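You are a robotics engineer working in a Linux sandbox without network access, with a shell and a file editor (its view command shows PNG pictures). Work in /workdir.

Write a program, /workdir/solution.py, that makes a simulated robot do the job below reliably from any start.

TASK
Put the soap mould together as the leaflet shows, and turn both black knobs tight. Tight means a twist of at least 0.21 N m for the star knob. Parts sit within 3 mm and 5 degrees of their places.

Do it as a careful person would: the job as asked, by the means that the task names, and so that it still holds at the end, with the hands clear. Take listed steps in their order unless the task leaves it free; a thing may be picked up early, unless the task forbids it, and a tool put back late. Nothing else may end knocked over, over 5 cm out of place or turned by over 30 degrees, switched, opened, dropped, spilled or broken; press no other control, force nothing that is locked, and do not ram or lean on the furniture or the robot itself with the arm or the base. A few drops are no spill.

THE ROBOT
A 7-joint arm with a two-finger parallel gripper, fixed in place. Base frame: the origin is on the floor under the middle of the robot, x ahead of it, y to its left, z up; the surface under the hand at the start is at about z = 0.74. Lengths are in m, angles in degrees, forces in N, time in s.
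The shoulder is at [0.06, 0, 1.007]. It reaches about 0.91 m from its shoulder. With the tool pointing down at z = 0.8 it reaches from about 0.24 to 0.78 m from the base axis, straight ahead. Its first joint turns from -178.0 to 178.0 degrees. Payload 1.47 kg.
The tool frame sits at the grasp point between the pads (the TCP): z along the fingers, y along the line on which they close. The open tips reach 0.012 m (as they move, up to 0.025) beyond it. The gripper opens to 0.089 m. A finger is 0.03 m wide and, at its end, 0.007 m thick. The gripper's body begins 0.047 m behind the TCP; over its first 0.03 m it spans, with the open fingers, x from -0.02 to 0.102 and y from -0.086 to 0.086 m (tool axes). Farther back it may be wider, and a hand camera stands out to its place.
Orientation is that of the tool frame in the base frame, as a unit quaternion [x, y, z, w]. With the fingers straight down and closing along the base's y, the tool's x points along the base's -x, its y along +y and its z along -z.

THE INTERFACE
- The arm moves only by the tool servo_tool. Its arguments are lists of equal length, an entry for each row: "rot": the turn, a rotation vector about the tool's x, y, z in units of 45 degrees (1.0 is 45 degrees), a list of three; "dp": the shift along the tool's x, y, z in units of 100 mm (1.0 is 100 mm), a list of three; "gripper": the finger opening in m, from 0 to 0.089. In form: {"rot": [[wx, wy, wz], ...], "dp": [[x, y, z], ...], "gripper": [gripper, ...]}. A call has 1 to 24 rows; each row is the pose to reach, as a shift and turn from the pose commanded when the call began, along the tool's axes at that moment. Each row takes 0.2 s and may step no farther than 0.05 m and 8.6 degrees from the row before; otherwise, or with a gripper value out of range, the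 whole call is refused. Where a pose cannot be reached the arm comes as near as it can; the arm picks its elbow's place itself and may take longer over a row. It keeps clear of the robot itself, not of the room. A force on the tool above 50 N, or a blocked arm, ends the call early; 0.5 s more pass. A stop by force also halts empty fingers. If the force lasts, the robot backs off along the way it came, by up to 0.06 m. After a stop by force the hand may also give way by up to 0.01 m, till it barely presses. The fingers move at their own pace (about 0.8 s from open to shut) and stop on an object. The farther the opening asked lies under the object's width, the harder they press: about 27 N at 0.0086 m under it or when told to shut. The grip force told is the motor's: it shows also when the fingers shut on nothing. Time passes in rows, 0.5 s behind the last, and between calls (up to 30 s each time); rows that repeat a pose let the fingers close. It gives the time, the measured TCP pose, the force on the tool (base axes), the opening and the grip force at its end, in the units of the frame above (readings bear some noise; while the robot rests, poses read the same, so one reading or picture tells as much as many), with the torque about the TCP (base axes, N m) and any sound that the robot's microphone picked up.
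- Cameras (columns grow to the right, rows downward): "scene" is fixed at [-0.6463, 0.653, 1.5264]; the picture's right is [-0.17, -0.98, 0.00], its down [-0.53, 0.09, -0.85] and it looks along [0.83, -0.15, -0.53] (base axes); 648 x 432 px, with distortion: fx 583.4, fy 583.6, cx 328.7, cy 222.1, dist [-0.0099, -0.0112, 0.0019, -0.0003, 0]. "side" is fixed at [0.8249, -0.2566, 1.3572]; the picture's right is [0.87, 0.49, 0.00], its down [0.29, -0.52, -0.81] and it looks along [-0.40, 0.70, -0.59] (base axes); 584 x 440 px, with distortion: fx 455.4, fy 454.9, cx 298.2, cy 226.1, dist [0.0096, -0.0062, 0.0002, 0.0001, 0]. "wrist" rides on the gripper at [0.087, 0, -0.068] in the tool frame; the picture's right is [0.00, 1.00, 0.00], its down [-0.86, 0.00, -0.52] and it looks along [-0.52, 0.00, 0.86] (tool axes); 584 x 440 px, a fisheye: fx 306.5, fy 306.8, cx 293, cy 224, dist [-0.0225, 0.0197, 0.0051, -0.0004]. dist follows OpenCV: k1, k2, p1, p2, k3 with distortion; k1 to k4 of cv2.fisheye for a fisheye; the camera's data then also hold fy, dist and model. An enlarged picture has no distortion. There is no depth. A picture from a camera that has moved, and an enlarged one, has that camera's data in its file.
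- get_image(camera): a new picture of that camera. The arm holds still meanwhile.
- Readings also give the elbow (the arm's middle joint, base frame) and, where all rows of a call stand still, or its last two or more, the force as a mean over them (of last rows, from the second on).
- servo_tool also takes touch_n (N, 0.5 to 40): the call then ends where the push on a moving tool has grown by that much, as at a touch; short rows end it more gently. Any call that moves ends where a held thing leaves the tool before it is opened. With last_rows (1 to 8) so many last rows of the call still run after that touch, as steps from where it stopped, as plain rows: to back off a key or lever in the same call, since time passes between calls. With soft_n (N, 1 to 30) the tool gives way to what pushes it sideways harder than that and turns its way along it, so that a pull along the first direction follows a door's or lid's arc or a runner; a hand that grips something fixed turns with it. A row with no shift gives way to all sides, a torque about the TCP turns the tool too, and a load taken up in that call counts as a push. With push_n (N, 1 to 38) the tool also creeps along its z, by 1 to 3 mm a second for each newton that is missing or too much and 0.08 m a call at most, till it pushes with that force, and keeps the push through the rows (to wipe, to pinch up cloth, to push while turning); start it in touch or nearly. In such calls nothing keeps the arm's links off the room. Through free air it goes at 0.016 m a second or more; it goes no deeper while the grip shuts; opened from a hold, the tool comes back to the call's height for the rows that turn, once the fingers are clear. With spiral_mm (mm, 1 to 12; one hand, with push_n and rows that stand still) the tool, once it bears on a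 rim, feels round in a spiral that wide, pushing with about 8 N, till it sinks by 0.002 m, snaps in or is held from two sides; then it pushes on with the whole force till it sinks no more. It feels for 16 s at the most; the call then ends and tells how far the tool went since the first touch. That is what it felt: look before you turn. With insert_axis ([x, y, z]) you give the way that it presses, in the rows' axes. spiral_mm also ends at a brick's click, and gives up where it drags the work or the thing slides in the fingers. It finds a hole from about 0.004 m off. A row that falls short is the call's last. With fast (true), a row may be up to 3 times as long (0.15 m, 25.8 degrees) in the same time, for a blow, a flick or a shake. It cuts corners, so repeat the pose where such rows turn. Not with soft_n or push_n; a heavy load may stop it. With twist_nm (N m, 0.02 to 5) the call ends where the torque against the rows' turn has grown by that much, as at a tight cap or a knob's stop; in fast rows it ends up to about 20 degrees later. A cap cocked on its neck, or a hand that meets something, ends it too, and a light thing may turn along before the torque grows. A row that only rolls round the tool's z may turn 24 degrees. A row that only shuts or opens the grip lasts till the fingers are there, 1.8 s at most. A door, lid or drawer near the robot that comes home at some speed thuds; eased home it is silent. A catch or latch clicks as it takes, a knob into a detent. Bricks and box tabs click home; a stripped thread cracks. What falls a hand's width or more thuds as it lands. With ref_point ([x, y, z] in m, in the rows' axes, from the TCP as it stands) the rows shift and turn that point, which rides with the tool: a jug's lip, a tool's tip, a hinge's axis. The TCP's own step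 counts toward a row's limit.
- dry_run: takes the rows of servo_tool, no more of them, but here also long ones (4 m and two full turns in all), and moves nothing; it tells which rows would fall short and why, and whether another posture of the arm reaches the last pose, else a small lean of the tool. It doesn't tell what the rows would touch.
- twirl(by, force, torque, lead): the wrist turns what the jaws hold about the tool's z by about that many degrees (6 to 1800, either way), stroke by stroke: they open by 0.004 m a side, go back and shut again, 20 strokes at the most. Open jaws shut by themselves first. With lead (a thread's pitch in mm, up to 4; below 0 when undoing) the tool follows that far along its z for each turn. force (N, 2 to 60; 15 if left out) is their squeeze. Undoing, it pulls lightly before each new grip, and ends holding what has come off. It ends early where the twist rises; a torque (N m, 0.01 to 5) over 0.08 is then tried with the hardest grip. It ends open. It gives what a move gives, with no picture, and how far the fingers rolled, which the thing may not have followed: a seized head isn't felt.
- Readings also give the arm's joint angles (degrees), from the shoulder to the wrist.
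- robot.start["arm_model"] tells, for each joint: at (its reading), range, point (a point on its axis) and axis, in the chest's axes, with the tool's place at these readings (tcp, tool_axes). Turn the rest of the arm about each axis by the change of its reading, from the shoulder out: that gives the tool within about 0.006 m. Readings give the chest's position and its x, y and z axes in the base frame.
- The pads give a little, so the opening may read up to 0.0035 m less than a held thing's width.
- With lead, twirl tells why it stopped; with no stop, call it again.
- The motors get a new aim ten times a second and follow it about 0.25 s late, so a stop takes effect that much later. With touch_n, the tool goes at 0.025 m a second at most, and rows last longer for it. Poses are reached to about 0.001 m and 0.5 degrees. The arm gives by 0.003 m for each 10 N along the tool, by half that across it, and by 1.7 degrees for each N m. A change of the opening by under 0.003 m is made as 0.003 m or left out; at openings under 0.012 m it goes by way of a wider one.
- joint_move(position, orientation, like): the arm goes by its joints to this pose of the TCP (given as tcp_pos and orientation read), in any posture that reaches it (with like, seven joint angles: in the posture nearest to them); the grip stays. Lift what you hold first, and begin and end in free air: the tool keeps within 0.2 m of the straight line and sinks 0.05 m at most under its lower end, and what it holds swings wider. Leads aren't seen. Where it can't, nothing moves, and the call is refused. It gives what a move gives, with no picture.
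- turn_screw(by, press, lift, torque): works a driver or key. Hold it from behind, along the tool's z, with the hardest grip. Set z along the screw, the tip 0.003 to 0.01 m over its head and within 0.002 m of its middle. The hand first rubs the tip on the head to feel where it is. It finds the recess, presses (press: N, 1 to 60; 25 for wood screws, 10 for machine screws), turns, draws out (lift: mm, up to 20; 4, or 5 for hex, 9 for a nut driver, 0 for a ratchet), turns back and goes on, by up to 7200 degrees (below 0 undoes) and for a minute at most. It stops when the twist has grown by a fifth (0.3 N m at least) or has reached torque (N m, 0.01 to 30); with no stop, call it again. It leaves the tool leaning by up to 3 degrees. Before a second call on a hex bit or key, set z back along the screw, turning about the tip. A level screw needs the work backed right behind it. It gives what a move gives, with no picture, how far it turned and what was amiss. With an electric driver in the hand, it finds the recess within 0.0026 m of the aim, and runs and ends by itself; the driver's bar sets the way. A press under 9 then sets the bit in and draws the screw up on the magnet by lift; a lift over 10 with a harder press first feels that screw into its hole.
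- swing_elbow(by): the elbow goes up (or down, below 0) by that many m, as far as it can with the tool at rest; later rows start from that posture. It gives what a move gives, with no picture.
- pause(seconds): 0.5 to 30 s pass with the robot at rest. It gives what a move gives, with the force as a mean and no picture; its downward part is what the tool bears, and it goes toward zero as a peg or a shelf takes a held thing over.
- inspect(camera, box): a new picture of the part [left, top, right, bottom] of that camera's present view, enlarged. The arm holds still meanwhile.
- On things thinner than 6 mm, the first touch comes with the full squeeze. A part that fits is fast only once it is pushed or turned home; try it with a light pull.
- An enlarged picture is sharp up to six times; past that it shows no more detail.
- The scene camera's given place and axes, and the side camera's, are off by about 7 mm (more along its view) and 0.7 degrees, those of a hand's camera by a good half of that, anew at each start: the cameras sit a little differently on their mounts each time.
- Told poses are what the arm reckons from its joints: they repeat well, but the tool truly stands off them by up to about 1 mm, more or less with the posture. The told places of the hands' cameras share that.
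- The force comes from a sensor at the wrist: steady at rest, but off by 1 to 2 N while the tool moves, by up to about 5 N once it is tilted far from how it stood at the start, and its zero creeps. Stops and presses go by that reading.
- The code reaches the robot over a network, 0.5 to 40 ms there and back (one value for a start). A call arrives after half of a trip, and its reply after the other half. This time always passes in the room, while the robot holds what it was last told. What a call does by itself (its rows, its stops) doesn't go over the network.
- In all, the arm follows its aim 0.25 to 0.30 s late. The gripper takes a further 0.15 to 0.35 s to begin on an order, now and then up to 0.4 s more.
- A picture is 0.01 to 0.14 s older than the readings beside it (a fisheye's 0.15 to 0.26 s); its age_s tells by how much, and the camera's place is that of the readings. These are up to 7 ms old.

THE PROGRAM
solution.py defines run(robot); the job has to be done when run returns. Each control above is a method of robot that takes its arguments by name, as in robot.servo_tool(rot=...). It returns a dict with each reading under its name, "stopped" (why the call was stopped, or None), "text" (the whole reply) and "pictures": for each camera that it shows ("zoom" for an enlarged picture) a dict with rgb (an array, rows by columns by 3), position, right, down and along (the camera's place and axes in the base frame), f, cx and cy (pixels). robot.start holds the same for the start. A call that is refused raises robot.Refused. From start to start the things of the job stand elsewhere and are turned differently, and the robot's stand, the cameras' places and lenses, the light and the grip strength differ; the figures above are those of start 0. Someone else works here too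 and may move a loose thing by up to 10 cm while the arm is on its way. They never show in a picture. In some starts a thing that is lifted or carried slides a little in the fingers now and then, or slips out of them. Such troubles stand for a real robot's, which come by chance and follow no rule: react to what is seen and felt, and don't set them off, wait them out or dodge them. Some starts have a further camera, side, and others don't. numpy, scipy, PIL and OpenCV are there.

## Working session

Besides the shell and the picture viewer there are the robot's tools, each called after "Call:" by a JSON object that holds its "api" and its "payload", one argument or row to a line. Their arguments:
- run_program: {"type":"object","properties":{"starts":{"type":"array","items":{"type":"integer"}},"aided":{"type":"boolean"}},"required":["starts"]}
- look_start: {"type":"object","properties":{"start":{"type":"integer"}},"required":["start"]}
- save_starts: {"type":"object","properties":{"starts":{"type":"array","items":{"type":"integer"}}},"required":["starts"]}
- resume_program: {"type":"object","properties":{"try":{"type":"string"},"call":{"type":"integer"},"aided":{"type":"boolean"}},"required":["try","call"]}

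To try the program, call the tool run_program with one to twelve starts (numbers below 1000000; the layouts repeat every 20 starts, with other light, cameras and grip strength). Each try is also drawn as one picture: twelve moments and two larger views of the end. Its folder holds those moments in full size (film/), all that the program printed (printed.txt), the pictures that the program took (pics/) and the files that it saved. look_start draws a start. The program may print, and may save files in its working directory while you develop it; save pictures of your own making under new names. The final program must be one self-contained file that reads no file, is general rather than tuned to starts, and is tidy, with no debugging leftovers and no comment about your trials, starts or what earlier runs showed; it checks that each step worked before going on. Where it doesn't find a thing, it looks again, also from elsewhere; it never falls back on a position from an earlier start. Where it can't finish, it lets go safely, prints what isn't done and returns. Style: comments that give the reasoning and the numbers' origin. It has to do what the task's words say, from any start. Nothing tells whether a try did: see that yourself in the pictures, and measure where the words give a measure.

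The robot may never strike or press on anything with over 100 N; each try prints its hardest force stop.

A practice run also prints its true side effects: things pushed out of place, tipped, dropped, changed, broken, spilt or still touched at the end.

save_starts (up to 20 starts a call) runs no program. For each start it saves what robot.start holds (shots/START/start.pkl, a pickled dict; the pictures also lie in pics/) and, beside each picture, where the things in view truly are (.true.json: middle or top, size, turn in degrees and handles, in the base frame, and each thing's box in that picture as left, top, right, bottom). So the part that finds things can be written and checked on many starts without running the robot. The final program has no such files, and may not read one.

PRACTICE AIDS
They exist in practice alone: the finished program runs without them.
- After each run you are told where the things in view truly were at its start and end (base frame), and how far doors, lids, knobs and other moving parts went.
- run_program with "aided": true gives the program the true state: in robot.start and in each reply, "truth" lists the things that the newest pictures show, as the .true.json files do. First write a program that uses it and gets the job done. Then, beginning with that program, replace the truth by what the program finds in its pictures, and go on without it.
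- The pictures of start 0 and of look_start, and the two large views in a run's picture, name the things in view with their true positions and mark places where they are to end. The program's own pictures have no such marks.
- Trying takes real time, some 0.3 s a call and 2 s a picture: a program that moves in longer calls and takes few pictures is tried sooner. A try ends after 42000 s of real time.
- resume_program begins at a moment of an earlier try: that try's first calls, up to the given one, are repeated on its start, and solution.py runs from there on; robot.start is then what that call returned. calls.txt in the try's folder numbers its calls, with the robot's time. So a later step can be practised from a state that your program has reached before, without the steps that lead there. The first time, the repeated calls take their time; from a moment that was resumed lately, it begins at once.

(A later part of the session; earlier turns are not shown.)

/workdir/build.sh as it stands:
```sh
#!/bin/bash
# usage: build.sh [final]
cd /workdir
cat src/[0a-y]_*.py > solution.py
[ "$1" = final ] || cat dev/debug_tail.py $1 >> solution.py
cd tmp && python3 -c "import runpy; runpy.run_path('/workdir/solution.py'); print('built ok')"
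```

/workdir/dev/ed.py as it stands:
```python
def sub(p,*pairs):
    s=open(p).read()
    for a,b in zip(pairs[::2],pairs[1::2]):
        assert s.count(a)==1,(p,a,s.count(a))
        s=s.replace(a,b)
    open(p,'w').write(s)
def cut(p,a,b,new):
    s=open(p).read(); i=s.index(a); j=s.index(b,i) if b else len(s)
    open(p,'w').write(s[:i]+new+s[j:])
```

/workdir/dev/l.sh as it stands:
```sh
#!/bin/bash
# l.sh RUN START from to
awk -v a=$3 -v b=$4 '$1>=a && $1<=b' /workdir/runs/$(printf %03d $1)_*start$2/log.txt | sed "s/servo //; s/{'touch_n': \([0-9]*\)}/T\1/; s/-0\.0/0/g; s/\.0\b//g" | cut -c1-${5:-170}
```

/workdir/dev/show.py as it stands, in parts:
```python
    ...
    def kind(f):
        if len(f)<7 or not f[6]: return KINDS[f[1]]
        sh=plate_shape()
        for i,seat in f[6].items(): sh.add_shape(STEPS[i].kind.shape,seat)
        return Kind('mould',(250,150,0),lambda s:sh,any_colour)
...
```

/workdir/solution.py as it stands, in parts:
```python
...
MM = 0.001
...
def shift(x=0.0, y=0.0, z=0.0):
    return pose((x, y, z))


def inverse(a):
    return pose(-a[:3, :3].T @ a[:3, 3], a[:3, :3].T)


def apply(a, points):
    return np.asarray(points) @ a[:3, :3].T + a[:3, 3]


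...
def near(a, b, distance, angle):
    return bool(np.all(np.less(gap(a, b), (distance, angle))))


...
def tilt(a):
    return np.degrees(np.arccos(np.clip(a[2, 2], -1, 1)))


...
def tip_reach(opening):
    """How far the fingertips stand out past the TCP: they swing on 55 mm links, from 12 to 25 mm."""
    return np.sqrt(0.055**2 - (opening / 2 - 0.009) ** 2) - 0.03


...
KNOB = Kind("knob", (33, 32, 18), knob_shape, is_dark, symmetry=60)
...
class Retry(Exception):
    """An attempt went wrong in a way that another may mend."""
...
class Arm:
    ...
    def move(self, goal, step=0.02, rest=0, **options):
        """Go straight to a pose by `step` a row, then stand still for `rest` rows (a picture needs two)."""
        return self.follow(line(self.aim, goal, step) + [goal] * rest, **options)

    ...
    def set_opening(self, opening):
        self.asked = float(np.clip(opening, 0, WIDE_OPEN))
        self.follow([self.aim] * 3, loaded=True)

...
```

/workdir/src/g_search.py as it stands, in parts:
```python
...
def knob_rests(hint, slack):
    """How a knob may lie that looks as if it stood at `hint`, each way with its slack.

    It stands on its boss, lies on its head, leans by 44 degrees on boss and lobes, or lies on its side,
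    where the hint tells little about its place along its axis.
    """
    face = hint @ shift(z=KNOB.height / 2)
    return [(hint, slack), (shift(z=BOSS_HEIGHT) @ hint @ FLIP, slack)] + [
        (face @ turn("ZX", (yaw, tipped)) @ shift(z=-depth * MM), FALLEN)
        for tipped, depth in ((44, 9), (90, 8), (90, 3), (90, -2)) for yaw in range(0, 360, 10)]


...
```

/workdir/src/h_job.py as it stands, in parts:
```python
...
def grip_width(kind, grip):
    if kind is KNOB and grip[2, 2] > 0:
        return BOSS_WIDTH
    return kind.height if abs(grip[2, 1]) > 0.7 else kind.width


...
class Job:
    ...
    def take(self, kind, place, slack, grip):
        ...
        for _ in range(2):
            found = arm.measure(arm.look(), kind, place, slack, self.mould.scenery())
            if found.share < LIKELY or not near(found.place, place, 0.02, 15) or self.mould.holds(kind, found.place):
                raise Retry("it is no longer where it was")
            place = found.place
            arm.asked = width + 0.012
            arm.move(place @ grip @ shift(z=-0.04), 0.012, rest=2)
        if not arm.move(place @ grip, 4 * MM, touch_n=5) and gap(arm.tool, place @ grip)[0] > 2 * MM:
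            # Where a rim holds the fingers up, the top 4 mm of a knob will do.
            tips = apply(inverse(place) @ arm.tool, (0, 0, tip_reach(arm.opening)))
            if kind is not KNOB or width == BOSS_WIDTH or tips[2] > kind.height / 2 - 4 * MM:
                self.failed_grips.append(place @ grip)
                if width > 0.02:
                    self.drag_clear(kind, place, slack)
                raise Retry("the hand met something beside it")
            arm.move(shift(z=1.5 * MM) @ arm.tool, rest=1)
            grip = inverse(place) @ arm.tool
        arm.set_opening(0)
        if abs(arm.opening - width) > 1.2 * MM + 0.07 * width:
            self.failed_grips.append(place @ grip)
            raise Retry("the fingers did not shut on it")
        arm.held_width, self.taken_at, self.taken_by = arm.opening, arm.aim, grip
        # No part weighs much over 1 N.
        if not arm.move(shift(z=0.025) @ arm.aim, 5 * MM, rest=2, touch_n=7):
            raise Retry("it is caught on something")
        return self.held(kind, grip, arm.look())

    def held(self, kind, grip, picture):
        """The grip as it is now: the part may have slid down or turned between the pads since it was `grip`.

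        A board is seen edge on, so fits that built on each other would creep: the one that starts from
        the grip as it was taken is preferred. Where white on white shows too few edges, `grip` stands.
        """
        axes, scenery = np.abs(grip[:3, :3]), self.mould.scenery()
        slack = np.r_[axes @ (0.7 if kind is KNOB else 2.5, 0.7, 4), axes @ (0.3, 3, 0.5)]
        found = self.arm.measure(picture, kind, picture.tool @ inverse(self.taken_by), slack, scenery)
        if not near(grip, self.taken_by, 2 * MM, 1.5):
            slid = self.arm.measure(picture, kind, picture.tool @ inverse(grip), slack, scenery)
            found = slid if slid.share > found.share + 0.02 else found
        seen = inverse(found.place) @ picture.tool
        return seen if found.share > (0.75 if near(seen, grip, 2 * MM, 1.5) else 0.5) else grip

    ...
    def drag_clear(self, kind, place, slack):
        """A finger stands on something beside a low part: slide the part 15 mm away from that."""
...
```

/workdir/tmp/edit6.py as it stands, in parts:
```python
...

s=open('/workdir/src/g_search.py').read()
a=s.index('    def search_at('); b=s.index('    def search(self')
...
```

Call:
{"api": "run_program", "payload": {
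  "starts": [21,22,26,31,32,33,34,35,36,37],
  "aided": true
}}

```text
start 21: the program ran to its end; ended at 930 s after 363 calls; force stops 0; side effects: none; picture: runs/028_start21/film.png
truly, at the start (base frame, m): soap mould plate middle [0.457, 0.417, 0.789], turned -123.0 degrees; mould side board middle [0.186, 0.64, 0.775], turned 38.0 degrees; mould end board middle [0.613, 0.214, 0.772], turned 51.0 degrees; mould divider middle [0.656, 0.178, 0.772], turned 51.0 degrees; mould side board middle [0.229, 0.585, 0.775], turned 38.0 degrees; mould end board middle [0.7, 0.143, 0.772], turned 51.0 degrees; mould divider middle [0.743, 0.107, 0.772], turned 51.0 degrees; wooden clamp bar middle [0.126, 0.679, 0.747], turned -143.0 degrees; star knob middle [0.558, 0.091, 0.754], turned -39.0 degrees; star knob middle [0.635, 0.028, 0.754], turned -39.0 degrees; first soap mould tray middle [0.232, 0.581, 0.749], turned -52.0 degrees
truly, at the end (base frame, m): soap mould plate middle [0.457, 0.417, 0.789], turned -123.0 degrees; mould side board middle [0.419, 0.441, 0.782], turned 57.0 degrees; mould end board middle [0.502, 0.486, 0.785], turned -33.0 degrees; mould divider middle [0.472, 0.439, 0.785], turned -34.0 degrees; mould side board middle [0.494, 0.391, 0.782], turned 57.0 degrees; mould end board middle [0.411, 0.347, 0.785], turned -34.0 degrees; mould divider middle [0.442, 0.393, 0.785], turned -34.0 degrees; wooden clamp bar middle [0.456, 0.416, 0.82], turned 56.0 degrees; star knob middle [0.518, 0.511, 0.836], turned -5.0 degrees; star knob middle [0.395, 0.324, 0.836], turned 128.0 degrees; soap mould leaflet middle [0.716, 0.588, 0.873], turned -45.0 degrees; first soap mould tray middle [0.232, 0.581, 0.749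], turned -52.0 degrees; second soap mould tray middle [0.647, 0.121, 0.749], turned -39.0 degrees
truly, parts that move: gift box lid turns from 0 (shut) to 115 (open) degrees: 110 at the start, 110 to 110 on the way, 110 at the end

start 22: the program ran to its end; ended at 1145 s after 483 calls; force stops 0; side effects: none; picture: runs/028_start22/film.png
truly, at the start (base frame, m): soap mould plate middle [0.352, 0.515, 0.789], turned -44.0 degrees; mould side board middle [0.078, 0.752, 0.775], turned 48.0 degrees; mould end board middle [0.505, 0.356, 0.772], turned 43.0 degrees; mould divider middle [0.543, 0.315, 0.772], turned 43.0 degrees; mould side board middle [0.13, 0.705, 0.775], turned 48.0 degrees; mould end board middle [0.581, 0.274, 0.772], turned 43.0 degrees; mould divider middle [0.619, 0.233, 0.772], turned 43.0 degrees; wooden clamp bar middle [0.186, 0.655, 0.759], turned 48.0 degrees; star knob middle [0.434, 0.241, 0.754], turned -47.0 degrees; star knob middle [0.502, 0.168, 0.754], turned -47.0 degrees
truly, at the end (base frame, m): soap mould plate middle [0.351, 0.515, 0.789], turned -44.0 degrees; mould side board middle [0.383, 0.548, 0.782], turned 136.0 degrees; mould end board middle [0.292, 0.574, 0.785], turned 46.0 degrees; mould divider middle [0.332, 0.535, 0.785], turned 46.0 degrees; mould side board middle [0.32, 0.483, 0.782], turned 136.0 degrees; mould end board middle [0.411, 0.458, 0.785], turned 46.0 degrees; mould divider middle [0.372, 0.496, 0.785], turned 46.0 degrees; wooden clamp bar middle [0.351, 0.515, 0.82], turned 136.0 degrees; star knob middle [0.271, 0.593, 0.836], turned -43.0 degrees; star knob middle [0.432, 0.436, 0.836], turned -40.0 degrees; first soap mould tray middle [0.134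, 0.702, 0.749], turned -42.0 degrees; soap mould leaflet middle [0.594, 0.697, 0.873], turned -52.0 degrees

start 26: the program ran to its end; ended at 898 s after 367 calls; force stops 0; side effects: none; picture: runs/028_start26/film.png
truly, at the start (base frame, m): soap mould plate middle [0.504, 0.382, 0.789], turned 16.0 degrees; mould side board middle [0.239, 0.673, 0.775], turned 32.0 degrees; mould end board middle [0.703, 0.221, 0.772], turned 49.0 degrees; mould divider middle [0.745, 0.184, 0.772], turned 49.0 degrees; mould side board middle [0.276, 0.614, 0.775], turned 32.0 degrees; mould end board middle [0.787, 0.147, 0.772], turned 49.0 degrees; mould divider middle [0.83, 0.111, 0.772], turned 49.0 degrees; wooden clamp bar middle [0.315, 0.55, 0.759], turned 32.0 degrees; star knob middle [0.644, 0.1, 0.754], turned -41.0 degrees; star knob middle [0.719, 0.034, 0.754], turned -41.0 degrees
truly, at the end (base frame, m): soap mould plate middle [0.504, 0.382, 0.789], turned 16.0 degrees; mould side board middle [0.517, 0.339, 0.782], turned 16.0 degrees; mould end board middle [0.584, 0.405, 0.785], turned 106.0 degrees; mould divider middle [0.531, 0.389, 0.785], turned 106.0 degrees; mould side board middle [0.492, 0.426, 0.782], turned 16.0 degrees; mould end board middle [0.425, 0.36, 0.785], turned 106.0 degrees; mould divider middle [0.478, 0.375, 0.785], turned 106.0 degrees; wooden clamp bar middle [0.504, 0.382, 0.82], turned 16.0 degrees; star knob middle [0.396, 0.352, 0.836], turned 89.0 degrees; star knob middle [0.612, 0.413, 0.836], turned -158.0 degrees; soap mould leaflet middle [0.77, 0.521, 0.873], turned -47.0 degrees; first soap mould tray middle [0.278, 0.61, 0.749], turned -58.0 degrees; second soap mould tray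 middle [0.734, 0.127, 0.749], turned -41.0 degrees

start 31: the program ran to its end; ended at 958 s after 428 calls; force stops 0; side effects: none; picture: runs/028_start31/film.png
truly, at the start (base frame, m): soap mould plate middle [0.513, -0.015, 0.789], turned 140.0 degrees; mould side board middle [0.474, 0.39, 0.775], turned -14.0 degrees; mould end board middle [0.53, -0.231, 0.772], turned 3.0 degrees; mould divider middle [0.533, -0.287, 0.772], turned 3.0 degrees; mould side board middle [0.456, 0.322, 0.775], turned -14.0 degrees; mould end board middle [0.536, -0.343, 0.772], turned 3.0 degrees; mould divider middle [0.539, -0.399, 0.772], turned 3.0 degrees; wooden clamp bar middle [0.427, 0.207, 0.759], turned 157.0 degrees; star knob middle [0.402, -0.274, 0.754], turned -87.0 degrees; star knob middle [0.407, -0.373, 0.754], turned -87.0 degrees; first soap mould tray middle [0.455, 0.318, 0.749], turned -104.0 degrees
truly, at the end (base frame, m): soap mould plate middle [0.513, -0.016, 0.789], turned 140.0 degrees; mould side board middle [0.542, 0.02, 0.782], turned -40.0 degrees; mould end board middle [0.578, -0.068, 0.785], turned 50.0 degrees; mould divider middle [0.534, -0.033, 0.785], turned 50.0 degrees; mould side board middle [0.485, -0.05, 0.782], turned -40.0 degrees; mould end board middle [0.45, 0.038, 0.785], turned 50.0 degrees; mould divider middle [0.492, 0.003, 0.785], turned 50.0 degrees; wooden clamp bar middle [0.513, -0.015, 0.82], turned 140.0 degrees; star knob middle [0.581, -0.149, 0.758], turned 167.0 degrees; star knob middle [0.599, -0.087, 0.836], turned -85.0 degrees; first soap mould tray middle [0.455, 0.318, 0.749], turned -104.0 degrees; gift box middle [0.34, 0.74, 0.885], turned 0.0 degrees
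truly, parts that move: gift box lid turns from 0 (shut) to 115 (open) degrees: 110 at the start, 110 to 110 on the way, 110 at the end

start 32: the program ran to its end; ended at 920 s after 369 calls; force stops 0; side effects: none; picture: runs/028_start32/film.png
truly, at the start (base frame, m): soap mould plate middle [0.458, 0.305, 0.789], turned -26.0 degrees; mould side board middle [0.214, 0.607, 0.775], turned 43.0 degrees; mould end board middle [0.637, 0.193, 0.772], turned 44.0 degrees; mould divider middle [0.676, 0.153, 0.772], turned 44.0 degrees; mould side board middle [0.262, 0.555, 0.775], turned 43.0 degrees; mould end board middle [0.715, 0.112, 0.772], turned 44.0 degrees; mould divider middle [0.753, 0.072, 0.772], turned 44.0 degrees; wooden clamp bar middle [0.358, 0.529, 0.758], turned -153.0 degrees; star knob middle [0.567, 0.078, 0.754], turned -46.0 degrees; star knob middle [0.637, 0.006, 0.754], turned -46.0 degrees; first soap mould tray middle [0.265, 0.552, 0.749], turned -47.0 degrees
truly, at the end (base frame, m): soap mould plate middle [0.458, 0.305, 0.789], turned -26.0 degrees; mould side board middle [0.477, 0.346, 0.782], turned -26.0 degrees; mould end board middle [0.532, 0.269, 0.785], turned 64.0 degrees; mould divider middle [0.433, 0.317, 0.785], turned 64.0 degrees; mould side board middle [0.438, 0.265, 0.782], turned -26.0 degrees; mould end board middle [0.383, 0.342, 0.785], turned 64.0 degrees; mould divider middle [0.482, 0.293, 0.785], turned 64.0 degrees; wooden clamp bar middle [0.457, 0.305, 0.82], turned 154.0 degrees; star knob middle [0.357, 0.354, 0.836], turned -16.0 degrees; star knob middle [0.558, 0.255, 0.836], turned -135.0 degrees; first soap mould tray middle [0.265, 0.552, 0.749],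 turned -47.0 degrees; second soap mould tray middle [0.66, 0.097, 0.749], turned -46.0 degrees

start 33: the program ran to its end; ended at 906 s after 352 calls; force stops 0; side effects: none; picture: runs/028_start33/film.png
truly, at the start (base frame, m): soap mould plate middle [0.336, 0.401, 0.789], turned -124.0 degrees; mould side board middle [0.108, 0.633, 0.775], turned 41.0 degrees; mould end board middle [0.608, 0.241, 0.772], turned 36.0 degrees; mould divider middle [0.641, 0.195, 0.772], turned 36.0 degrees; mould side board middle [0.154, 0.58, 0.775], turned 41.0 degrees; mould end board middle [0.673, 0.15, 0.772], turned 36.0 degrees; mould divider middle [0.706, 0.104, 0.772], turned 36.0 degrees; wooden clamp bar middle [0.069, 0.656, 0.759], turned 40.0 degrees; star knob middle [0.523, 0.137, 0.754], turned -54.0 degrees; star knob middle [0.581, 0.055, 0.754], turned -54.0 degrees; first soap mould tray middle [0.157, 0.576, 0.749], turned -49.0 degrees
truly, at the end (base frame, m): soap mould plate middle [0.335, 0.401, 0.789], turned -124.0 degrees; mould side board middle [0.298, 0.428, 0.782], turned 56.0 degrees; mould end board middle [0.288, 0.334, 0.785], turned 145.0 degrees; mould divider middle [0.32, 0.38, 0.785], turned 145.0 degrees; mould side board middle [0.373, 0.377, 0.782], turned 56.0 degrees; mould end board middle [0.382, 0.47, 0.785], turned -35.0 degrees; mould divider middle [0.351, 0.425, 0.785], turned 145.0 degrees; wooden clamp bar middle [0.336, 0.402, 0.82], turned 55.0 degrees; star knob middle [0.399, 0.494, 0.836], turned -50.0 degrees; star knob middle [0.272, 0.309, 0.836], turned 166.0 degrees; soap mould leaflet middle [0.537, 0.672, 0.873], turned -45.0 degrees; first soap mould tray middle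 [0.157, 0.576, 0.749], turned -49.0 degrees

start 34: the program ran to its end; ended at 1056 s after 455 calls; force stops 0; side effects: none; picture: runs/028_start34/film.png
truly, at the start (base frame, m): soap mould plate middle [0.372, 0.318, 0.789], turned 58.0 degrees; mould side board middle [0.146, 0.62, 0.775], turned 41.0 degrees; mould end board middle [0.641, 0.204, 0.772], turned 42.0 degrees; mould divider middle [0.678, 0.162, 0.772], turned 42.0 degrees; mould side board middle [0.193, 0.568, 0.775], turned 41.0 degrees; mould end board middle [0.716, 0.12, 0.772], turned 42.0 degrees; mould divider middle [0.753, 0.078, 0.772], turned 42.0 degrees; wooden clamp bar middle [0.196, 0.449, 0.759], turned -156.0 degrees; star knob middle [0.567, 0.091, 0.754], turned -48.0 degrees; star knob middle [0.634, 0.017, 0.754], turned -48.0 degrees; second soap mould tray middle [0.66, 0.107, 0.749], turned -48.0 degrees; soap mould leaflet middle [0.664, 0.568, 0.873], turned -27.0 degrees
truly, at the end (base frame, m): soap mould plate middle [0.371, 0.318, 0.789], turned 58.0 degrees; mould side board middle [0.41, 0.294, 0.782], turned 58.0 degrees; mould end board middle [0.328, 0.248, 0.785], turned -32.0 degrees; mould divider middle [0.357, 0.295, 0.785], turned -32.0 degrees; mould side board middle [0.334, 0.342, 0.782], turned 58.0 degrees; mould end board middle [0.416, 0.387, 0.785], turned -32.0 degrees; mould divider middle [0.387, 0.341, 0.785], turned -32.0 degrees; wooden clamp bar middle [0.372, 0.317, 0.82], turned -122.0 degrees; star knob middle [0.431, 0.413, 0.836], turned -109.0 degrees; star knob middle [0.312, 0.223, 0.836], turned 69.0 degrees; first soap mould tray middle [0.196, 0.564, 0.749], turned -49.0 degrees;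 soap mould leaflet middle [0.664, 0.568, 0.873], turned -27.0 degrees; second soap mould tray middle [0.66, 0.107, 0.749], turned -48.0 degrees

start 35: the program ran to its end; ended at 795 s after 285 calls; force stops 0; side effects: none; picture: runs/028_start35/film.png
truly, at the start (base frame, m): soap mould plate middle [0.392, 0.405, 0.789], turned 18.0 degrees; mould side board middle [0.132, 0.733, 0.775], turned 44.0 degrees; mould end board middle [0.599, 0.257, 0.772], turned 57.0 degrees; mould divider middle [0.646, 0.226, 0.772], turned 57.0 degrees; mould side board middle [0.181, 0.683, 0.775], turned 44.0 degrees; mould end board middle [0.693, 0.196, 0.772], turned 57.0 degrees; mould divider middle [0.74, 0.165, 0.772], turned 57.0 degrees; wooden clamp bar middle [0.104, 0.659, 0.757], turned 43.0 degrees; star knob middle [0.558, 0.129, 0.754], turned -33.0 degrees; star knob middle [0.642, 0.074, 0.754], turned -33.0 degrees
truly, at the end (base frame, m): soap mould plate middle [0.392, 0.405, 0.789], turned 18.0 degrees; mould side board middle [0.407, 0.363, 0.782], turned 18.0 degrees; mould end board middle [0.471, 0.432, 0.785], turned 108.0 degrees; mould divider middle [0.418, 0.414, 0.785], turned 109.0 degrees; mould side board middle [0.378, 0.448, 0.782], turned 18.0 degrees; mould end board middle [0.313, 0.379, 0.785], turned 108.0 degrees; mould divider middle [0.366, 0.396, 0.785], turned 108.0 degrees; wooden clamp bar middle [0.392, 0.404, 0.82], turned 19.0 degrees; star knob middle [0.498, 0.44, 0.836], turned -32.0 degrees; star knob middle [0.286, 0.369, 0.836], turned -31.0 degrees; soap mould leaflet middle [0.7, 0.579, 0.873], turned -54.0 degrees; second soap mould tray middle [0.644, 0.169, 0.749], turned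 -33.0 degrees; first soap mould tray middle [0.184, 0.679, 0.749], turned -46.0 degrees
truly, parts that move: gift box lid turns from 0 (shut) to 115 (open) degrees: 110 at the start, 110 to 110 on the way, 110 at the end

start 36: the program ran to its end; ended at 1043 s after 450 calls; force stops 0; side effects: none; picture: runs/028_start36/film.png
truly, at the start (base frame, m): soap mould plate middle [0.491, 0.103, 0.789], turned 98.0 degrees; mould side board middle [0.495, 0.503, 0.775], turned -2.0 degrees; mould end board middle [0.497, -0.098, 0.772], turned 10.0 degrees; mould divider middle [0.507, -0.154, 0.772], turned 10.0 degrees; mould side board middle [0.493, 0.433, 0.775], turned -2.0 degrees; mould end board middle [0.516, -0.209, 0.772], turned 10.0 degrees; mould divider middle [0.526, -0.264, 0.772], turned 10.0 degrees; wooden clamp bar middle [0.527, 0.315, 0.759], turned 2.0 degrees; star knob middle [0.375, -0.155, 0.754], turned -80.0 degrees; star knob middle [0.392, -0.254, 0.754], turned -80.0 degrees; second soap mould tray middle [0.462, -0.191, 0.749], turned -80.0 degrees
truly, at the end (base frame, m): soap mould plate middle [0.491, 0.103, 0.789], turned 98.0 degrees; mould side board middle [0.447, 0.097, 0.782], turned 98.0 degrees; mould end board middle [0.48, 0.185, 0.785], turned 8.0 degrees; mould divider middle [0.488, 0.13, 0.785], turned 8.0 degrees; mould side board middle [0.536, 0.109, 0.782], turned 98.0 degrees; mould end board middle [0.503, 0.021, 0.785], turned 8.0 degrees; mould divider middle [0.496, 0.076, 0.785], turned 8.0 degrees; wooden clamp bar middle [0.491, 0.103, 0.82], turned 98.0 degrees; star knob middle [0.475, 0.214, 0.836], turned 170.0 degrees; star knob middle [0.507, -0.008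, 0.836], turned -92.0 degrees; second soap mould tray middle [0.462, -0.191, 0.749], turned -80.0 degrees; soap mould leaflet middle [0.828, 0.097, 0.873], turned -97.0 degrees; first soap mould tray middle [0.493, 0.428, 0.749], turned -92.0 degrees

start 37: the program ran to its end; ended at 906 s after 338 calls; force stops 0; side effects: none; picture: runs/028_start37/film.png
truly, at the start (base frame, m): soap mould plate middle [0.387, -0.056, 0.789], turned -89.0 degrees; mould side board middle [0.409, 0.336, 0.775], turned 4.0 degrees; mould end board middle [0.486, -0.312, 0.772], turned -4.0 degrees; mould divider middle [0.482, -0.368, 0.772], turned -4.0 degrees; mould side board middle [0.413, 0.266, 0.775], turned 4.0 degrees; mould end board middle [0.479, -0.424, 0.772], turned -4.0 degrees; mould divider middle [0.475, -0.479, 0.772], turned -4.0 degrees; wooden clamp bar middle [0.421, 0.173, 0.759], turned 30.0 degrees; star knob middle [0.354, -0.338, 0.754], turned -94.0 degrees; star knob middle [0.348, -0.438, 0.754], turned -94.0 degrees; second soap mould tray middle [0.431, -0.393, 0.749], turned -94.0 degrees
truly, at the end (base frame, m): soap mould plate middle [0.387, -0.056, 0.789], turned -89.0 degrees; mould side board middle [0.432, -0.055, 0.782], turned -89.0 degrees; mould end board middle [0.388, -0.139, 0.785], turned 0.0 degrees; mould divider middle [0.388, -0.084, 0.785], turned 1.0 degrees; mould side board middle [0.342, -0.056, 0.782], turned -89.0 degrees; mould end board middle [0.387, 0.028, 0.785], turned 0.0 degrees; mould divider middle [0.388, -0.028, 0.785], turned 1.0 degrees; wooden clamp bar middle [0.388, -0.056, 0.82], turned -90.0 degrees; star knob middle [0.386, 0.056, 0.836], turned -49.0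 degrees; star knob middle [0.388, -0.168, 0.836], turned 111.0 degrees; first soap mould tray middle [0.413, 0.261, 0.749], turned -86.0 degrees; soap mould leaflet middle [0.748, -0.053, 0.873], turned -91.0 degrees
```

```bash
cd /workdir; cp -r src bak/src_v6a; for s in 21 22 26 31 32 33 34 35 36 37; do echo == $s; n=$(grep 'NOTE drop' runs/028_start$s/log.txt | cut -d' ' -f1); dev/l.sh 28 $s 0 $n 120 | grep Trouble; dev/l.sh 28 $s $n 999 120 | grep 'TRUE star\|PRINT' | grep -v "None$\|PUT\|NOTE drop\|836\]\|', 0, 0)\|set_down\|together" | sed 's/PRINT //; s/NOTE //; s/Trouble with the knob//; s/confirm_knob \[[^]]*\]/seen/; s/star knob//' | tail -n +2 | head -20; done
```

```text
== 21
165 PRINT Trouble with the clamp bar: the hand met something beside it.
226   TRUE  [552 90 754] -36 0
226   TRUE  [614 109 754] -58 180
233 seen ('[613.9 109.2 753.9]', 179, -145)
272 : it had to be rolled over.
276   TRUE  [509 189 749] 119 0
== 22
199   TRUE  [464 385 751] 46 16
208 seen ('[464.7 385.9 750.3]', 16, 142)
225 : the hand met something beside it.
240 seen ('[464.9 386 750.3]', 16, 142)
254 : it slipped out of the fingers.
258   TRUE  [497 410 756] 12 147
397 seen ('[496.2 409.8 758.2]', 147, -48)
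437 : it had to be rolled over.
442   TRUE  [487 232 754] -85 0
== 26
206   TRUE  [656 67 760] -119 90
230 : the hand met something beside it.
259 : the hand met something beside it.
315 seen ('[654.9 67.3 761.3]', 90, 151)
320 : it had to be rolled over.
325   TRUE  [674 57 754] -119 0
== 31
210   TRUE  [573 -136 767] 152 180
219 seen ('[572.1 -134.2 766]', 179, -42)
236 : it lay too close to other parts.
240   TRUE  [581 -149 758] 166 129
428 Stopped, as no knob is in sight. Not done: knob.
== 32
200   TRUE  [560 121 754] -31 180
211   TRUE  [596 31 754] -46 0
212 : it is no longer where it was.
222 seen ('[560.7 121.2 752.8]', 180, -138)
261 : it had to be rolled over.
265   TRUE  [506 448 749] -85 0
== 33
200   TRUE  [435 180 755] 126 156
223 seen ('[435.4 180.6 752.8]', 159, -55)
261 : it had to be rolled over.
265   TRUE  [453 258 749] 178 0
== 34
207   TRUE  [570 113 760] -7 90
207   TRUE  [581 70 758] 54 42
224 seen ('[581.6 69.2 756.9]', 42, 115)
229 : it had to be rolled over.
234   TRUE  [585 62 754] 61 0
241 seen ('[569.1 110.5 765.1]', 89, 83)
246 : it had to be rolled over.
275 : the hand met something beside it.
304 : the hand met something beside it.
319   TRUE  [628 147 754] -54 0
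376 : the hand met something beside it.
405 : the hand met something beside it.
== 35
202   TRUE  [389 142 749] -60 0
== 36
257 seen ('[641.2 136 756.5]', 179, -131)
284 : it slipped out of the fingers.
288   TRUE  [334 399 749] -31 180
298 seen ('[332.6 398.2 749.9]', 178, 142)
329 : it slipped out of the fingers.
346 seen ('[333 241.2 749.5]', 178, -79)
387 : it had to be rolled over.
392   TRUE  [439 -160 754] 99 0
404   TRUE  [404 -205 754] 99 0
405 : it is no longer where it was.
== 37
202   TRUE  [353 -486 754] 128 180
209 seen ('[353.8 -486.8 753.8]', 180, -50)
248 : it had to be rolled over.
254   TRUE  [390 -408 754] 122 0
```

```bash
cd /workdir && dev/l.sh 28 26 206 260 150 | grep 'confirm_knob\|fit take\|!!' | grep -v 'fit confirm' | cut -c1-140; echo; dev/l.sh 28 34 246 405 150 | grep 'PRINT\|fit take' | grep -v None | cut -c1-140; echo; dev/l.sh 28 36 270 284 150 | grep -v find;  dev/l.sh 28 36 318 329 150 | grep -v find
```

```text
208 M confirm_knob<_ck 10  t342 [687.9 141 932.6] F [-0.1 0.2 -0.9] Tz02 w88.8 g0 j14/6 
211 M confirm_knob<_ck 11  t345 [472 40.7 932.2] F [-0.7 0.1 -0.7] Tz02 w88.8 g0 j10/-6 
213 PRINT NOTE confirm_knob [644.6 100.9 752.4] ('[643.7 100.1 753.4]', 0, 0)
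216   fit take knob 0.98 n100 d [-0.6 0.2 0.6 0 -0.1 0] @ [643.2 99.8 754] 48.4
219   fit take knob 0.98 n100 d [-0.1 0.1 0.2 0 -0.1 0] @ [643.1 99.8 754.2] 48.4
221 M take 11 T5 t353 [643.3 100.6 798.8] F [-0.3 0.4 0.4] Tz01 w43.7 g0 j16/29 !! stopped in row 6: TOUCH
227 M drag<drag_clear 15 T3 t364 [642.8 99.5 787.3] F [-0.2 0.1 -0.1] Tz01 w0 g21 j28/-55 !! stopped in row 15: TOUCH
229 M drag<drag_clear 5 T8 t366 [643.6 103 787.1] F [-0.5 1.5 2.2] Tz01 w0 g22 j28/-54 !! stopped in row 3: TOUCH
237 M confirm_knob<_ck 9  t381 [686.8 140 931.8] F [0.1 0.1 -0.9] Tz01 w88.8 g0 j29/12 
240 M confirm_knob<_ck 11  t384 [471.1 41.2 933.1] F [-0.6 0.1 -0.8] Tz01 w88.8 g0 j27/-16 
242 PRINT NOTE confirm_knob [643.2 101.3 753.1] ('[643.7 100.2 753.8]', 0, 0)
245   fit take knob 0.97 n100 d [-0.7 -0.6 0.5 0 0.8 0.2] @ [643.6 99.3 754.2] 48.6
248   fit take knob 0.98 n100 d [-0.1 0 -0.2 0.1 -0.2 -0.1] @ [643.6 99.3 754.1] 48.5
250 M take 11 T5 t392 [644.4 99.7 798.6] F [-0.4 0.4 0.2] Tz01 w44 g0 j25/-26 !! stopped in row 7: TOUCH
256 M drag<drag_clear 15 T3 t404 [642.9 99.3 787.3] F [-0.5 0.4 0.3] Tz01 w0 g22 j36/-110 !! stopped in row 15: TOUCH
258 M drag<drag_clear 5 T8 t406 [635.7 106.4 787.3] F [-2.6 0.6 3.6] Tz01 w0 g22 j36/-109 !! stopped in row 5: TOUCH

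246 PRINT Trouble with the knob: it had to be rolled over.
258 PRINT NOTE confirm_knob [569.1 93.1 752.2] ('[568 91.6 753.9]', 0, 0)
261   fit take knob 0.98 n100 d [-0.6 0.3 -0.4 -0.3 -0.2 -0.1] @ [567.3 91.4 753.4] 46
264   fit take knob 0.96 n100 d [-0.3 -0.4 0.4 0.1 0 0] @ [567.4 90.9 753.8] 46
275 PRINT Trouble with the knob: the hand met something beside it.
287 PRINT NOTE confirm_knob [568.4 93.1 765.9] ('[568.1 92 753.5]', 0, 0)
290   fit take knob 0.98 n100 d [0.3 0.9 0.1 0.3 -0.1 0.2] @ [567.6 91.2 753.5] 166.2
293   fit take knob 0.96 n100 d [-0.1 -0.2 0.1 -0.1 -0.1 -0.2] @ [567.8 91.4 753.6] 166
304 PRINT Trouble with the knob: the hand met something beside it.
317 PRINT NOTE confirm_knob [585.4 61.2 753.7] ('[585.2 61.8 753.9]', 0, 0)
320   fit take knob 0.98 n100 d [-1.1 -0.2 0 0 0.5 0] @ [584.3 61.1 753.9] 30.7
323   fit take knob 0.95 n100 d [0.1 0.2 -0.3 -0.2 -0.1 0.1] @ [584.3 61.3 753.6] 30.8
339 PRINT PUT True calls 3 [-0.5 -0.5 -0.5]
359 PRINT NOTE confirm_knob [628.8 147.5 752.4] ('[628.5 146.1 753.6]', 0, 0)
362   fit take knob 0.98 n100 d [-0.4 0.7 0.2 0.5 0.3 0] @ [627.8 145.6 753.7] 96.3
365   fit take knob 0.98 n100 d [0 0.2 -0.2 -0.4 0 0.1] @ [627.6 145.6 753.6] 96.4
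376 PRINT Trouble with the knob: the hand met something beside it.
388 PRINT NOTE confirm_knob [626.7 146.4 767.3] ('[628.5 145.6 753.8]', 0, 0)
391   fit take knob 0.98 n100 d [0.2 -0.5 -0.1 0.2 0.3 0.1] @ [628 145.8 753.7] -143.7
394   fit take knob 0.98 n100 d [0.3 0.1 0.2 0.1 -0.1 0] @ [627.8 145.6 753.9] -143.7
405 PRINT Trouble with the knob: the hand met something beside it.

270 M take<stand_up 24  t607 [618.7 194 996.5] F [1.4 -0.5 0.3] Tz-0.13 w42.4 g0 j20/120 
271 M take<stand_up 7  t609 [617.2 194.4 820] F [1 -0.8 -0.3] Tz06 w42.4 g0 j18/135 
273   fit take<stand_up knob 0.98 n120 d [1.9 -2.4 8.6 0.2 1.1 0.8] @ [641.9 138.9 747.9] 22.8
274 M take<stand_up 5  t611 [624.6 181.2 799.9] F [1.1 -1 0.3] Tz06 w29.5 g0 j17/137 
276   fit take<stand_up knob 0.98 n120 d [-0.2 0 -0.4 0.2 0.1 0] @ [641.7 138.8 748.3] 22.8
277 M take<stand_up 3  t612 [624.5 181.1 801] F [0.9 -1 0.1] Tz05 w29.5 g0 j17/137 
278 M take<stand_up 11 T5 t615 [637.1 149.8 778.6] F [0.9 -1 0.2] Tz05 w29.5 g0 j15/138 
279 M take<stand_up 3  t616 [637.2 150.1 779.1] F [1.2 -0.6 1.3] Tz05 w17.3 g28 j15/138 
280 M take<stand_up 7 T7 t618 [636.8 150 803.6] F [1 -0.9 0] Tz06 w17.3 g28 j15/136 
281   TRUE star knob [507 -8 836] -93 0
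282   fit held<take knob 0.91 n65 d [-0.5 0.1 -1.2 -1.2 0 0] @ [640.9 138.6 774.4] 22.8
282 PRINT NOTE set_down [343.7 241.1 760.1] hand [40.1 -27.2 0] az 40
283 M set_down<_sd 24  t624 [458.3 221.2 1029.3] F [0.8 -0.9 -0.1] Tz0.03 w17.3 g28 j17/25 
284 M set_down<_sd 18  t626 [365.7 258.7 1029.1] F [1 -1.3 0.1] Tz-0.1 w0 g20 j24/3 !! heard: thud, thud | stopped in row 9: the held thing left the t
284 PRINT Trouble with the knob: it slipped out of the fingers.
318 M take<stand_up 3  t681 [294 421.6 800.9] F [0.9 -0.8 0.2] Tz0.04 w30 g0 j4/146 
319 M take<stand_up 11 T5 t684 [323.3 404 779] F [1 -0.8 0.1] Tz0.03 w30 g0 j2/148 
320 M take<stand_up 3  t686 [323.3 404 779] F [1 -0.8 0.5] Tz0.04 w17.3 g28 j2/148 
321 M take<stand_up 8 T7 t688 [322.7 403.9 803.9] F [0.9 -0.7 0] Tz0.04 w17.3 g28 j2/146 
323   fit held<take knob 0.97 n63 d [-1.1 0.1 0 -0.1 0.8 0] @ [331.7 397.9 773.5] -0.5
323 PRINT NOTE set_down [341.5 248.2 760.1] hand [40.3 -26.8 0] az 41
324 M set_down<_sd 24  t693 [355.1 293.9 1030.5] F [0.6 -0.9 0.1] Tz01 w17.3 g28 j-28/17 
325 M set_down<_sd 13  t696 [363 266.7 809.9] F [0.6 -0.7 -0.3] Tz05 w17.3 g28 j-28/-7 
327   fit held<set_down knob 0.96 n64 d [-1.1 0.1 0.5 0 0.2 0] @ [340.9 247.3 794.8] 117.3
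328 M set_down<_sd 2  t697 [363.2 267.3 797.4] F [0.6 -0.8 0.2] Tz07 w17.3 g28 j-27/-8 
329 M set_down<_sd 23 T3 t700 [363.7 267.7 779.8] F [0.6 -1 0.2] Tz06 w0 g22 j-28/-10 !! stopped in row 13: the held thing left the tool; the commande
329 PRINT Trouble with the knob: it slipped out of the fingers.
```

```bash
cd /workdir && python3 - <<'EOF'
import sys; sys.path.append('dev')
from ed import *
cut('src/h_job.py','            # Where a rim holds the fingers up','        arm.set_opening(0)\n        if abs(','''            grip = self.shallow_grip(kind, place, slack, grip)
''')
sub('src/h_job.py','''    def held(self, kind, grip, picture):
''','''    def shallow_grip(self, kind, place, slack, grip):
        """Something beside a part holds the fingers up; returns the grip that is left, if it will do.

        A knob is taken by its top 8 mm, or by as little as 3 mm once other grips have failed there too.
        """
        arm = self.arm
        failures = sum(near(place @ grip, failed, 0.02, 181) for failed in self.failed_grips)
        depth = kind.height / 2 - apply(inverse(place) @ arm.tool, (0, 0, tip_reach(arm.opening)))[2]
        if kind is KNOB and tilt(place) < 90 and depth > max(8 - 2 * failures, 3) * MM:
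            # The tips come forward by about 1.5 mm as they shut.
            arm.move(shift(z=1.5 * MM) @ arm.tool, rest=1)
            return inverse(place) @ arm.tool
        self.failed_grips.append(place @ grip)
        if kind is not KNOB and grip_width(kind, grip) > 0.02:
            self.drag_clear(kind, place, slack)
        raise Retry("the hand met something beside it")

    def held(self, kind, grip, picture):
''')
sub('src/g_search.py','''    It stands on its boss, lies on its head, leans by 44 degrees on boss and lobes, or lies on its side,
    where the hint tells little about its place along its axis.
''','''    It stands on its boss, lies on its head, leans by 44 degrees on boss and lobes or head down on a rim,
    or lies on its side, where the hint tells little about its place along its axis.
''','((44, 9), (90, 8),','((44, 9), (140, -3), (90, 8),')
EOF
./build.sh final; awk 'length>120{print FILENAME": "FNR}' solution.py; python3 -m pyflakes solution.py 2>&1 | head; wc -l solution.py; diff bak/solution_v5_final.py solution.py | grep '^>' | cut -c3- | sed -n 25,110p
```

```text
built ok
python3.13: No module named pyflakes
1560 solution.py
        return self.picture(self.robot.inspect(camera="wrist", box=low.tolist() + high.tolist())["pictures"]["zoom"])

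        """Fit a part near a guess in the present view."""
        return refit(self.enlarge(picture, guess) if kind is KNOB else picture, kind.shape, guess, slack, others)
FALLEN = (6, 6, 6, 12, 6, 6)  # slack of a part that may lie anyhow
def knob_rests(hint, slack):
    """How a knob may lie that looks as if it stood at `hint`, each way with its slack.

    It stands on its boss, lies on its head, leans by 44 degrees on boss and lobes or head down on a rim,
    or lies on its side, where the hint tells little about its place along its axis.
    """
    face = hint @ shift(z=KNOB.height / 2)
    return [(hint, slack), (shift(z=BOSS_HEIGHT) @ hint @ FLIP, slack)] + [
        (face @ turn("ZX", (yaw, tipped)) @ shift(z=-depth * MM), FALLEN)
        for tipped, depth in ((44, 9), (140, -3), (90, 8), (90, 3), (90, -2)) for yaw in range(0, 360, 10)]


    def confirm(self, overview, kind, found, slack, fallen):
        """A board's or the bar's pose, or None. A doubtful find gets two more looks, nearer and from either side."""
        scenery = self.mould.scenery()
        aside = 0.07 * unit(np.cross(UP, found.place[:3, 0] + found.place[2, 0] * found.place[:3, 2]))
        for way in (1, -1) if fallen or found.share < SURE + 0.03 else (0,):
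            picture = self.arm.view(found.place[:3, 3] + way * aside, 0.27) if way else overview
            found = refit(picture, kind.shape, found.place, slack, scenery)
            if fallen and kind in BOARDS:
                # Only the slots tell which way up a board is.
                flipped = refit(picture, kind.shape, found.place @ FLIP, slack, scenery)
                found = flipped if flipped.share > found.share + 0.04 else found
                # A bay of the mould has a flat board's outline, but not its colour.
                if found.count < 60 or colour_share(picture, kind, found.place, scenery) < 0.5:
                    return None
            if found.share < LIKELY + 0.05:
                return None
        return found.place

    def confirm_knob(self, overview, hint, slack):
        """A knob's pose, or None. One view shows much the same star however it lies, so the ways compete over three.

        Each gains what its share exceeds that of clutter by: 0.3 to 0.4 a view if it is right.
        """
        scenery, picture = self.mould.scenery(), self.arm.enlarge(overview, hint)
        aside = 0.12 * unit(np.cross(UP, hint[:3, 3] - self.mould.place[:3, 3]))

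        def gain(found):
            return (found.share - LIKELY) * min(1, found.count / 100)

        def best_of(rivals, needed):
            return sorted((rival for rival in rivals if rival[0] > needed), key=lambda rival: -rival[0])[:8]

        fits = [(fit(picture, KNOB.shape, rest, free, 5 * MM, scenery), free) for rest, free in knob_rests(hint, slack)]
        rivals = best_of([(gain(found), found.place, free) for found, free in fits if found.count > 50], -0.05)
        rivals = [(0, place, free) for _, place, free in rivals]
        for way, needed in ((0, 0.15), (1, 0.3), (-1, 0.6)):
            if way:
                picture = self.arm.enlarge(self.arm.view(hint[:3, 3] + way * aside, 0.27), rivals[0][1])
            fits = [refit(picture, KNOB.shape, place, free, scenery) for _, place, free in rivals]
            rivals = best_of([(points + gain(found), found.place, free)
                              for (points, _, free), found in zip(rivals, fits)], needed)
            if not rivals:
                return None
        best = rivals[0][1]
        return best if tilt(best) > 5 else pose(best[:3, 3]) @ turn("z", heading(best))

        overview = self.arm.view(spot, 0.38)
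            place = (self.confirm_knob(overview, found.place, slack) if kind is KNOB
                     else self.confirm(overview, kind, found, slack, fallen))
            if place is not None and not self.mould.holds(kind, place):
                self.finds.append((kind, place))
                return place, slack
    """What else stands on the table beside a fallen part, and where there is room to set it down."""
    def __init__(self, finder, part, place):
                 if found.share > LIKELY + 0.05 and not (kind is part and overlap(kind, place, found.place))]
            seen = picture.shows(self.ground[table], self.things + [(part.shape, place)])
        """Poses like `rest` at which that share of the footprint and its margin is bare; and the share."""
        # The fingers reach far beyond a knob.
        margin = 0.03 if kind is KNOB else 6 * MM
            foot = np.all(np.abs(apply(turn("z", -yaw), grid(0.12))) < kind.half_extent(rest) + margin, axis=-1)
def boss_grips(corner, pitch):
    """Grips on the boss of a knob that lies on its head, the fingertips' back corner 1 mm over that head."""
    point = (corner * MM, 0, KNOB.height / 2 - BOSS_HEIGHT + MM)
    tool = hand_at(point, 0, pitch) @ shift(0.015, 0, -tip_reach(BOSS_WIDTH))
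    return [FLIP @ turn("z", spin) @ tool for spin in range(30, 360, 60)]


    """How a fallen part is stood up: for each stage its grips, and the hand's pitch as it sets the part down.
    A board is carried to where the hand has room, swung onto its end, and from there, now that the fingers
```

```bash
cd /workdir && ./build.sh final && grep -c 'dev\b\|_log\|truth' solution.py; md5sum solution.py; cp solution.py bak/solution_v6_final.py; rm -rf bak/src_v6; cp -r src bak/src_v6
```

```text
built ok
0
149552100fe1276a7968b6f1beb6ecc6  solution.py
```

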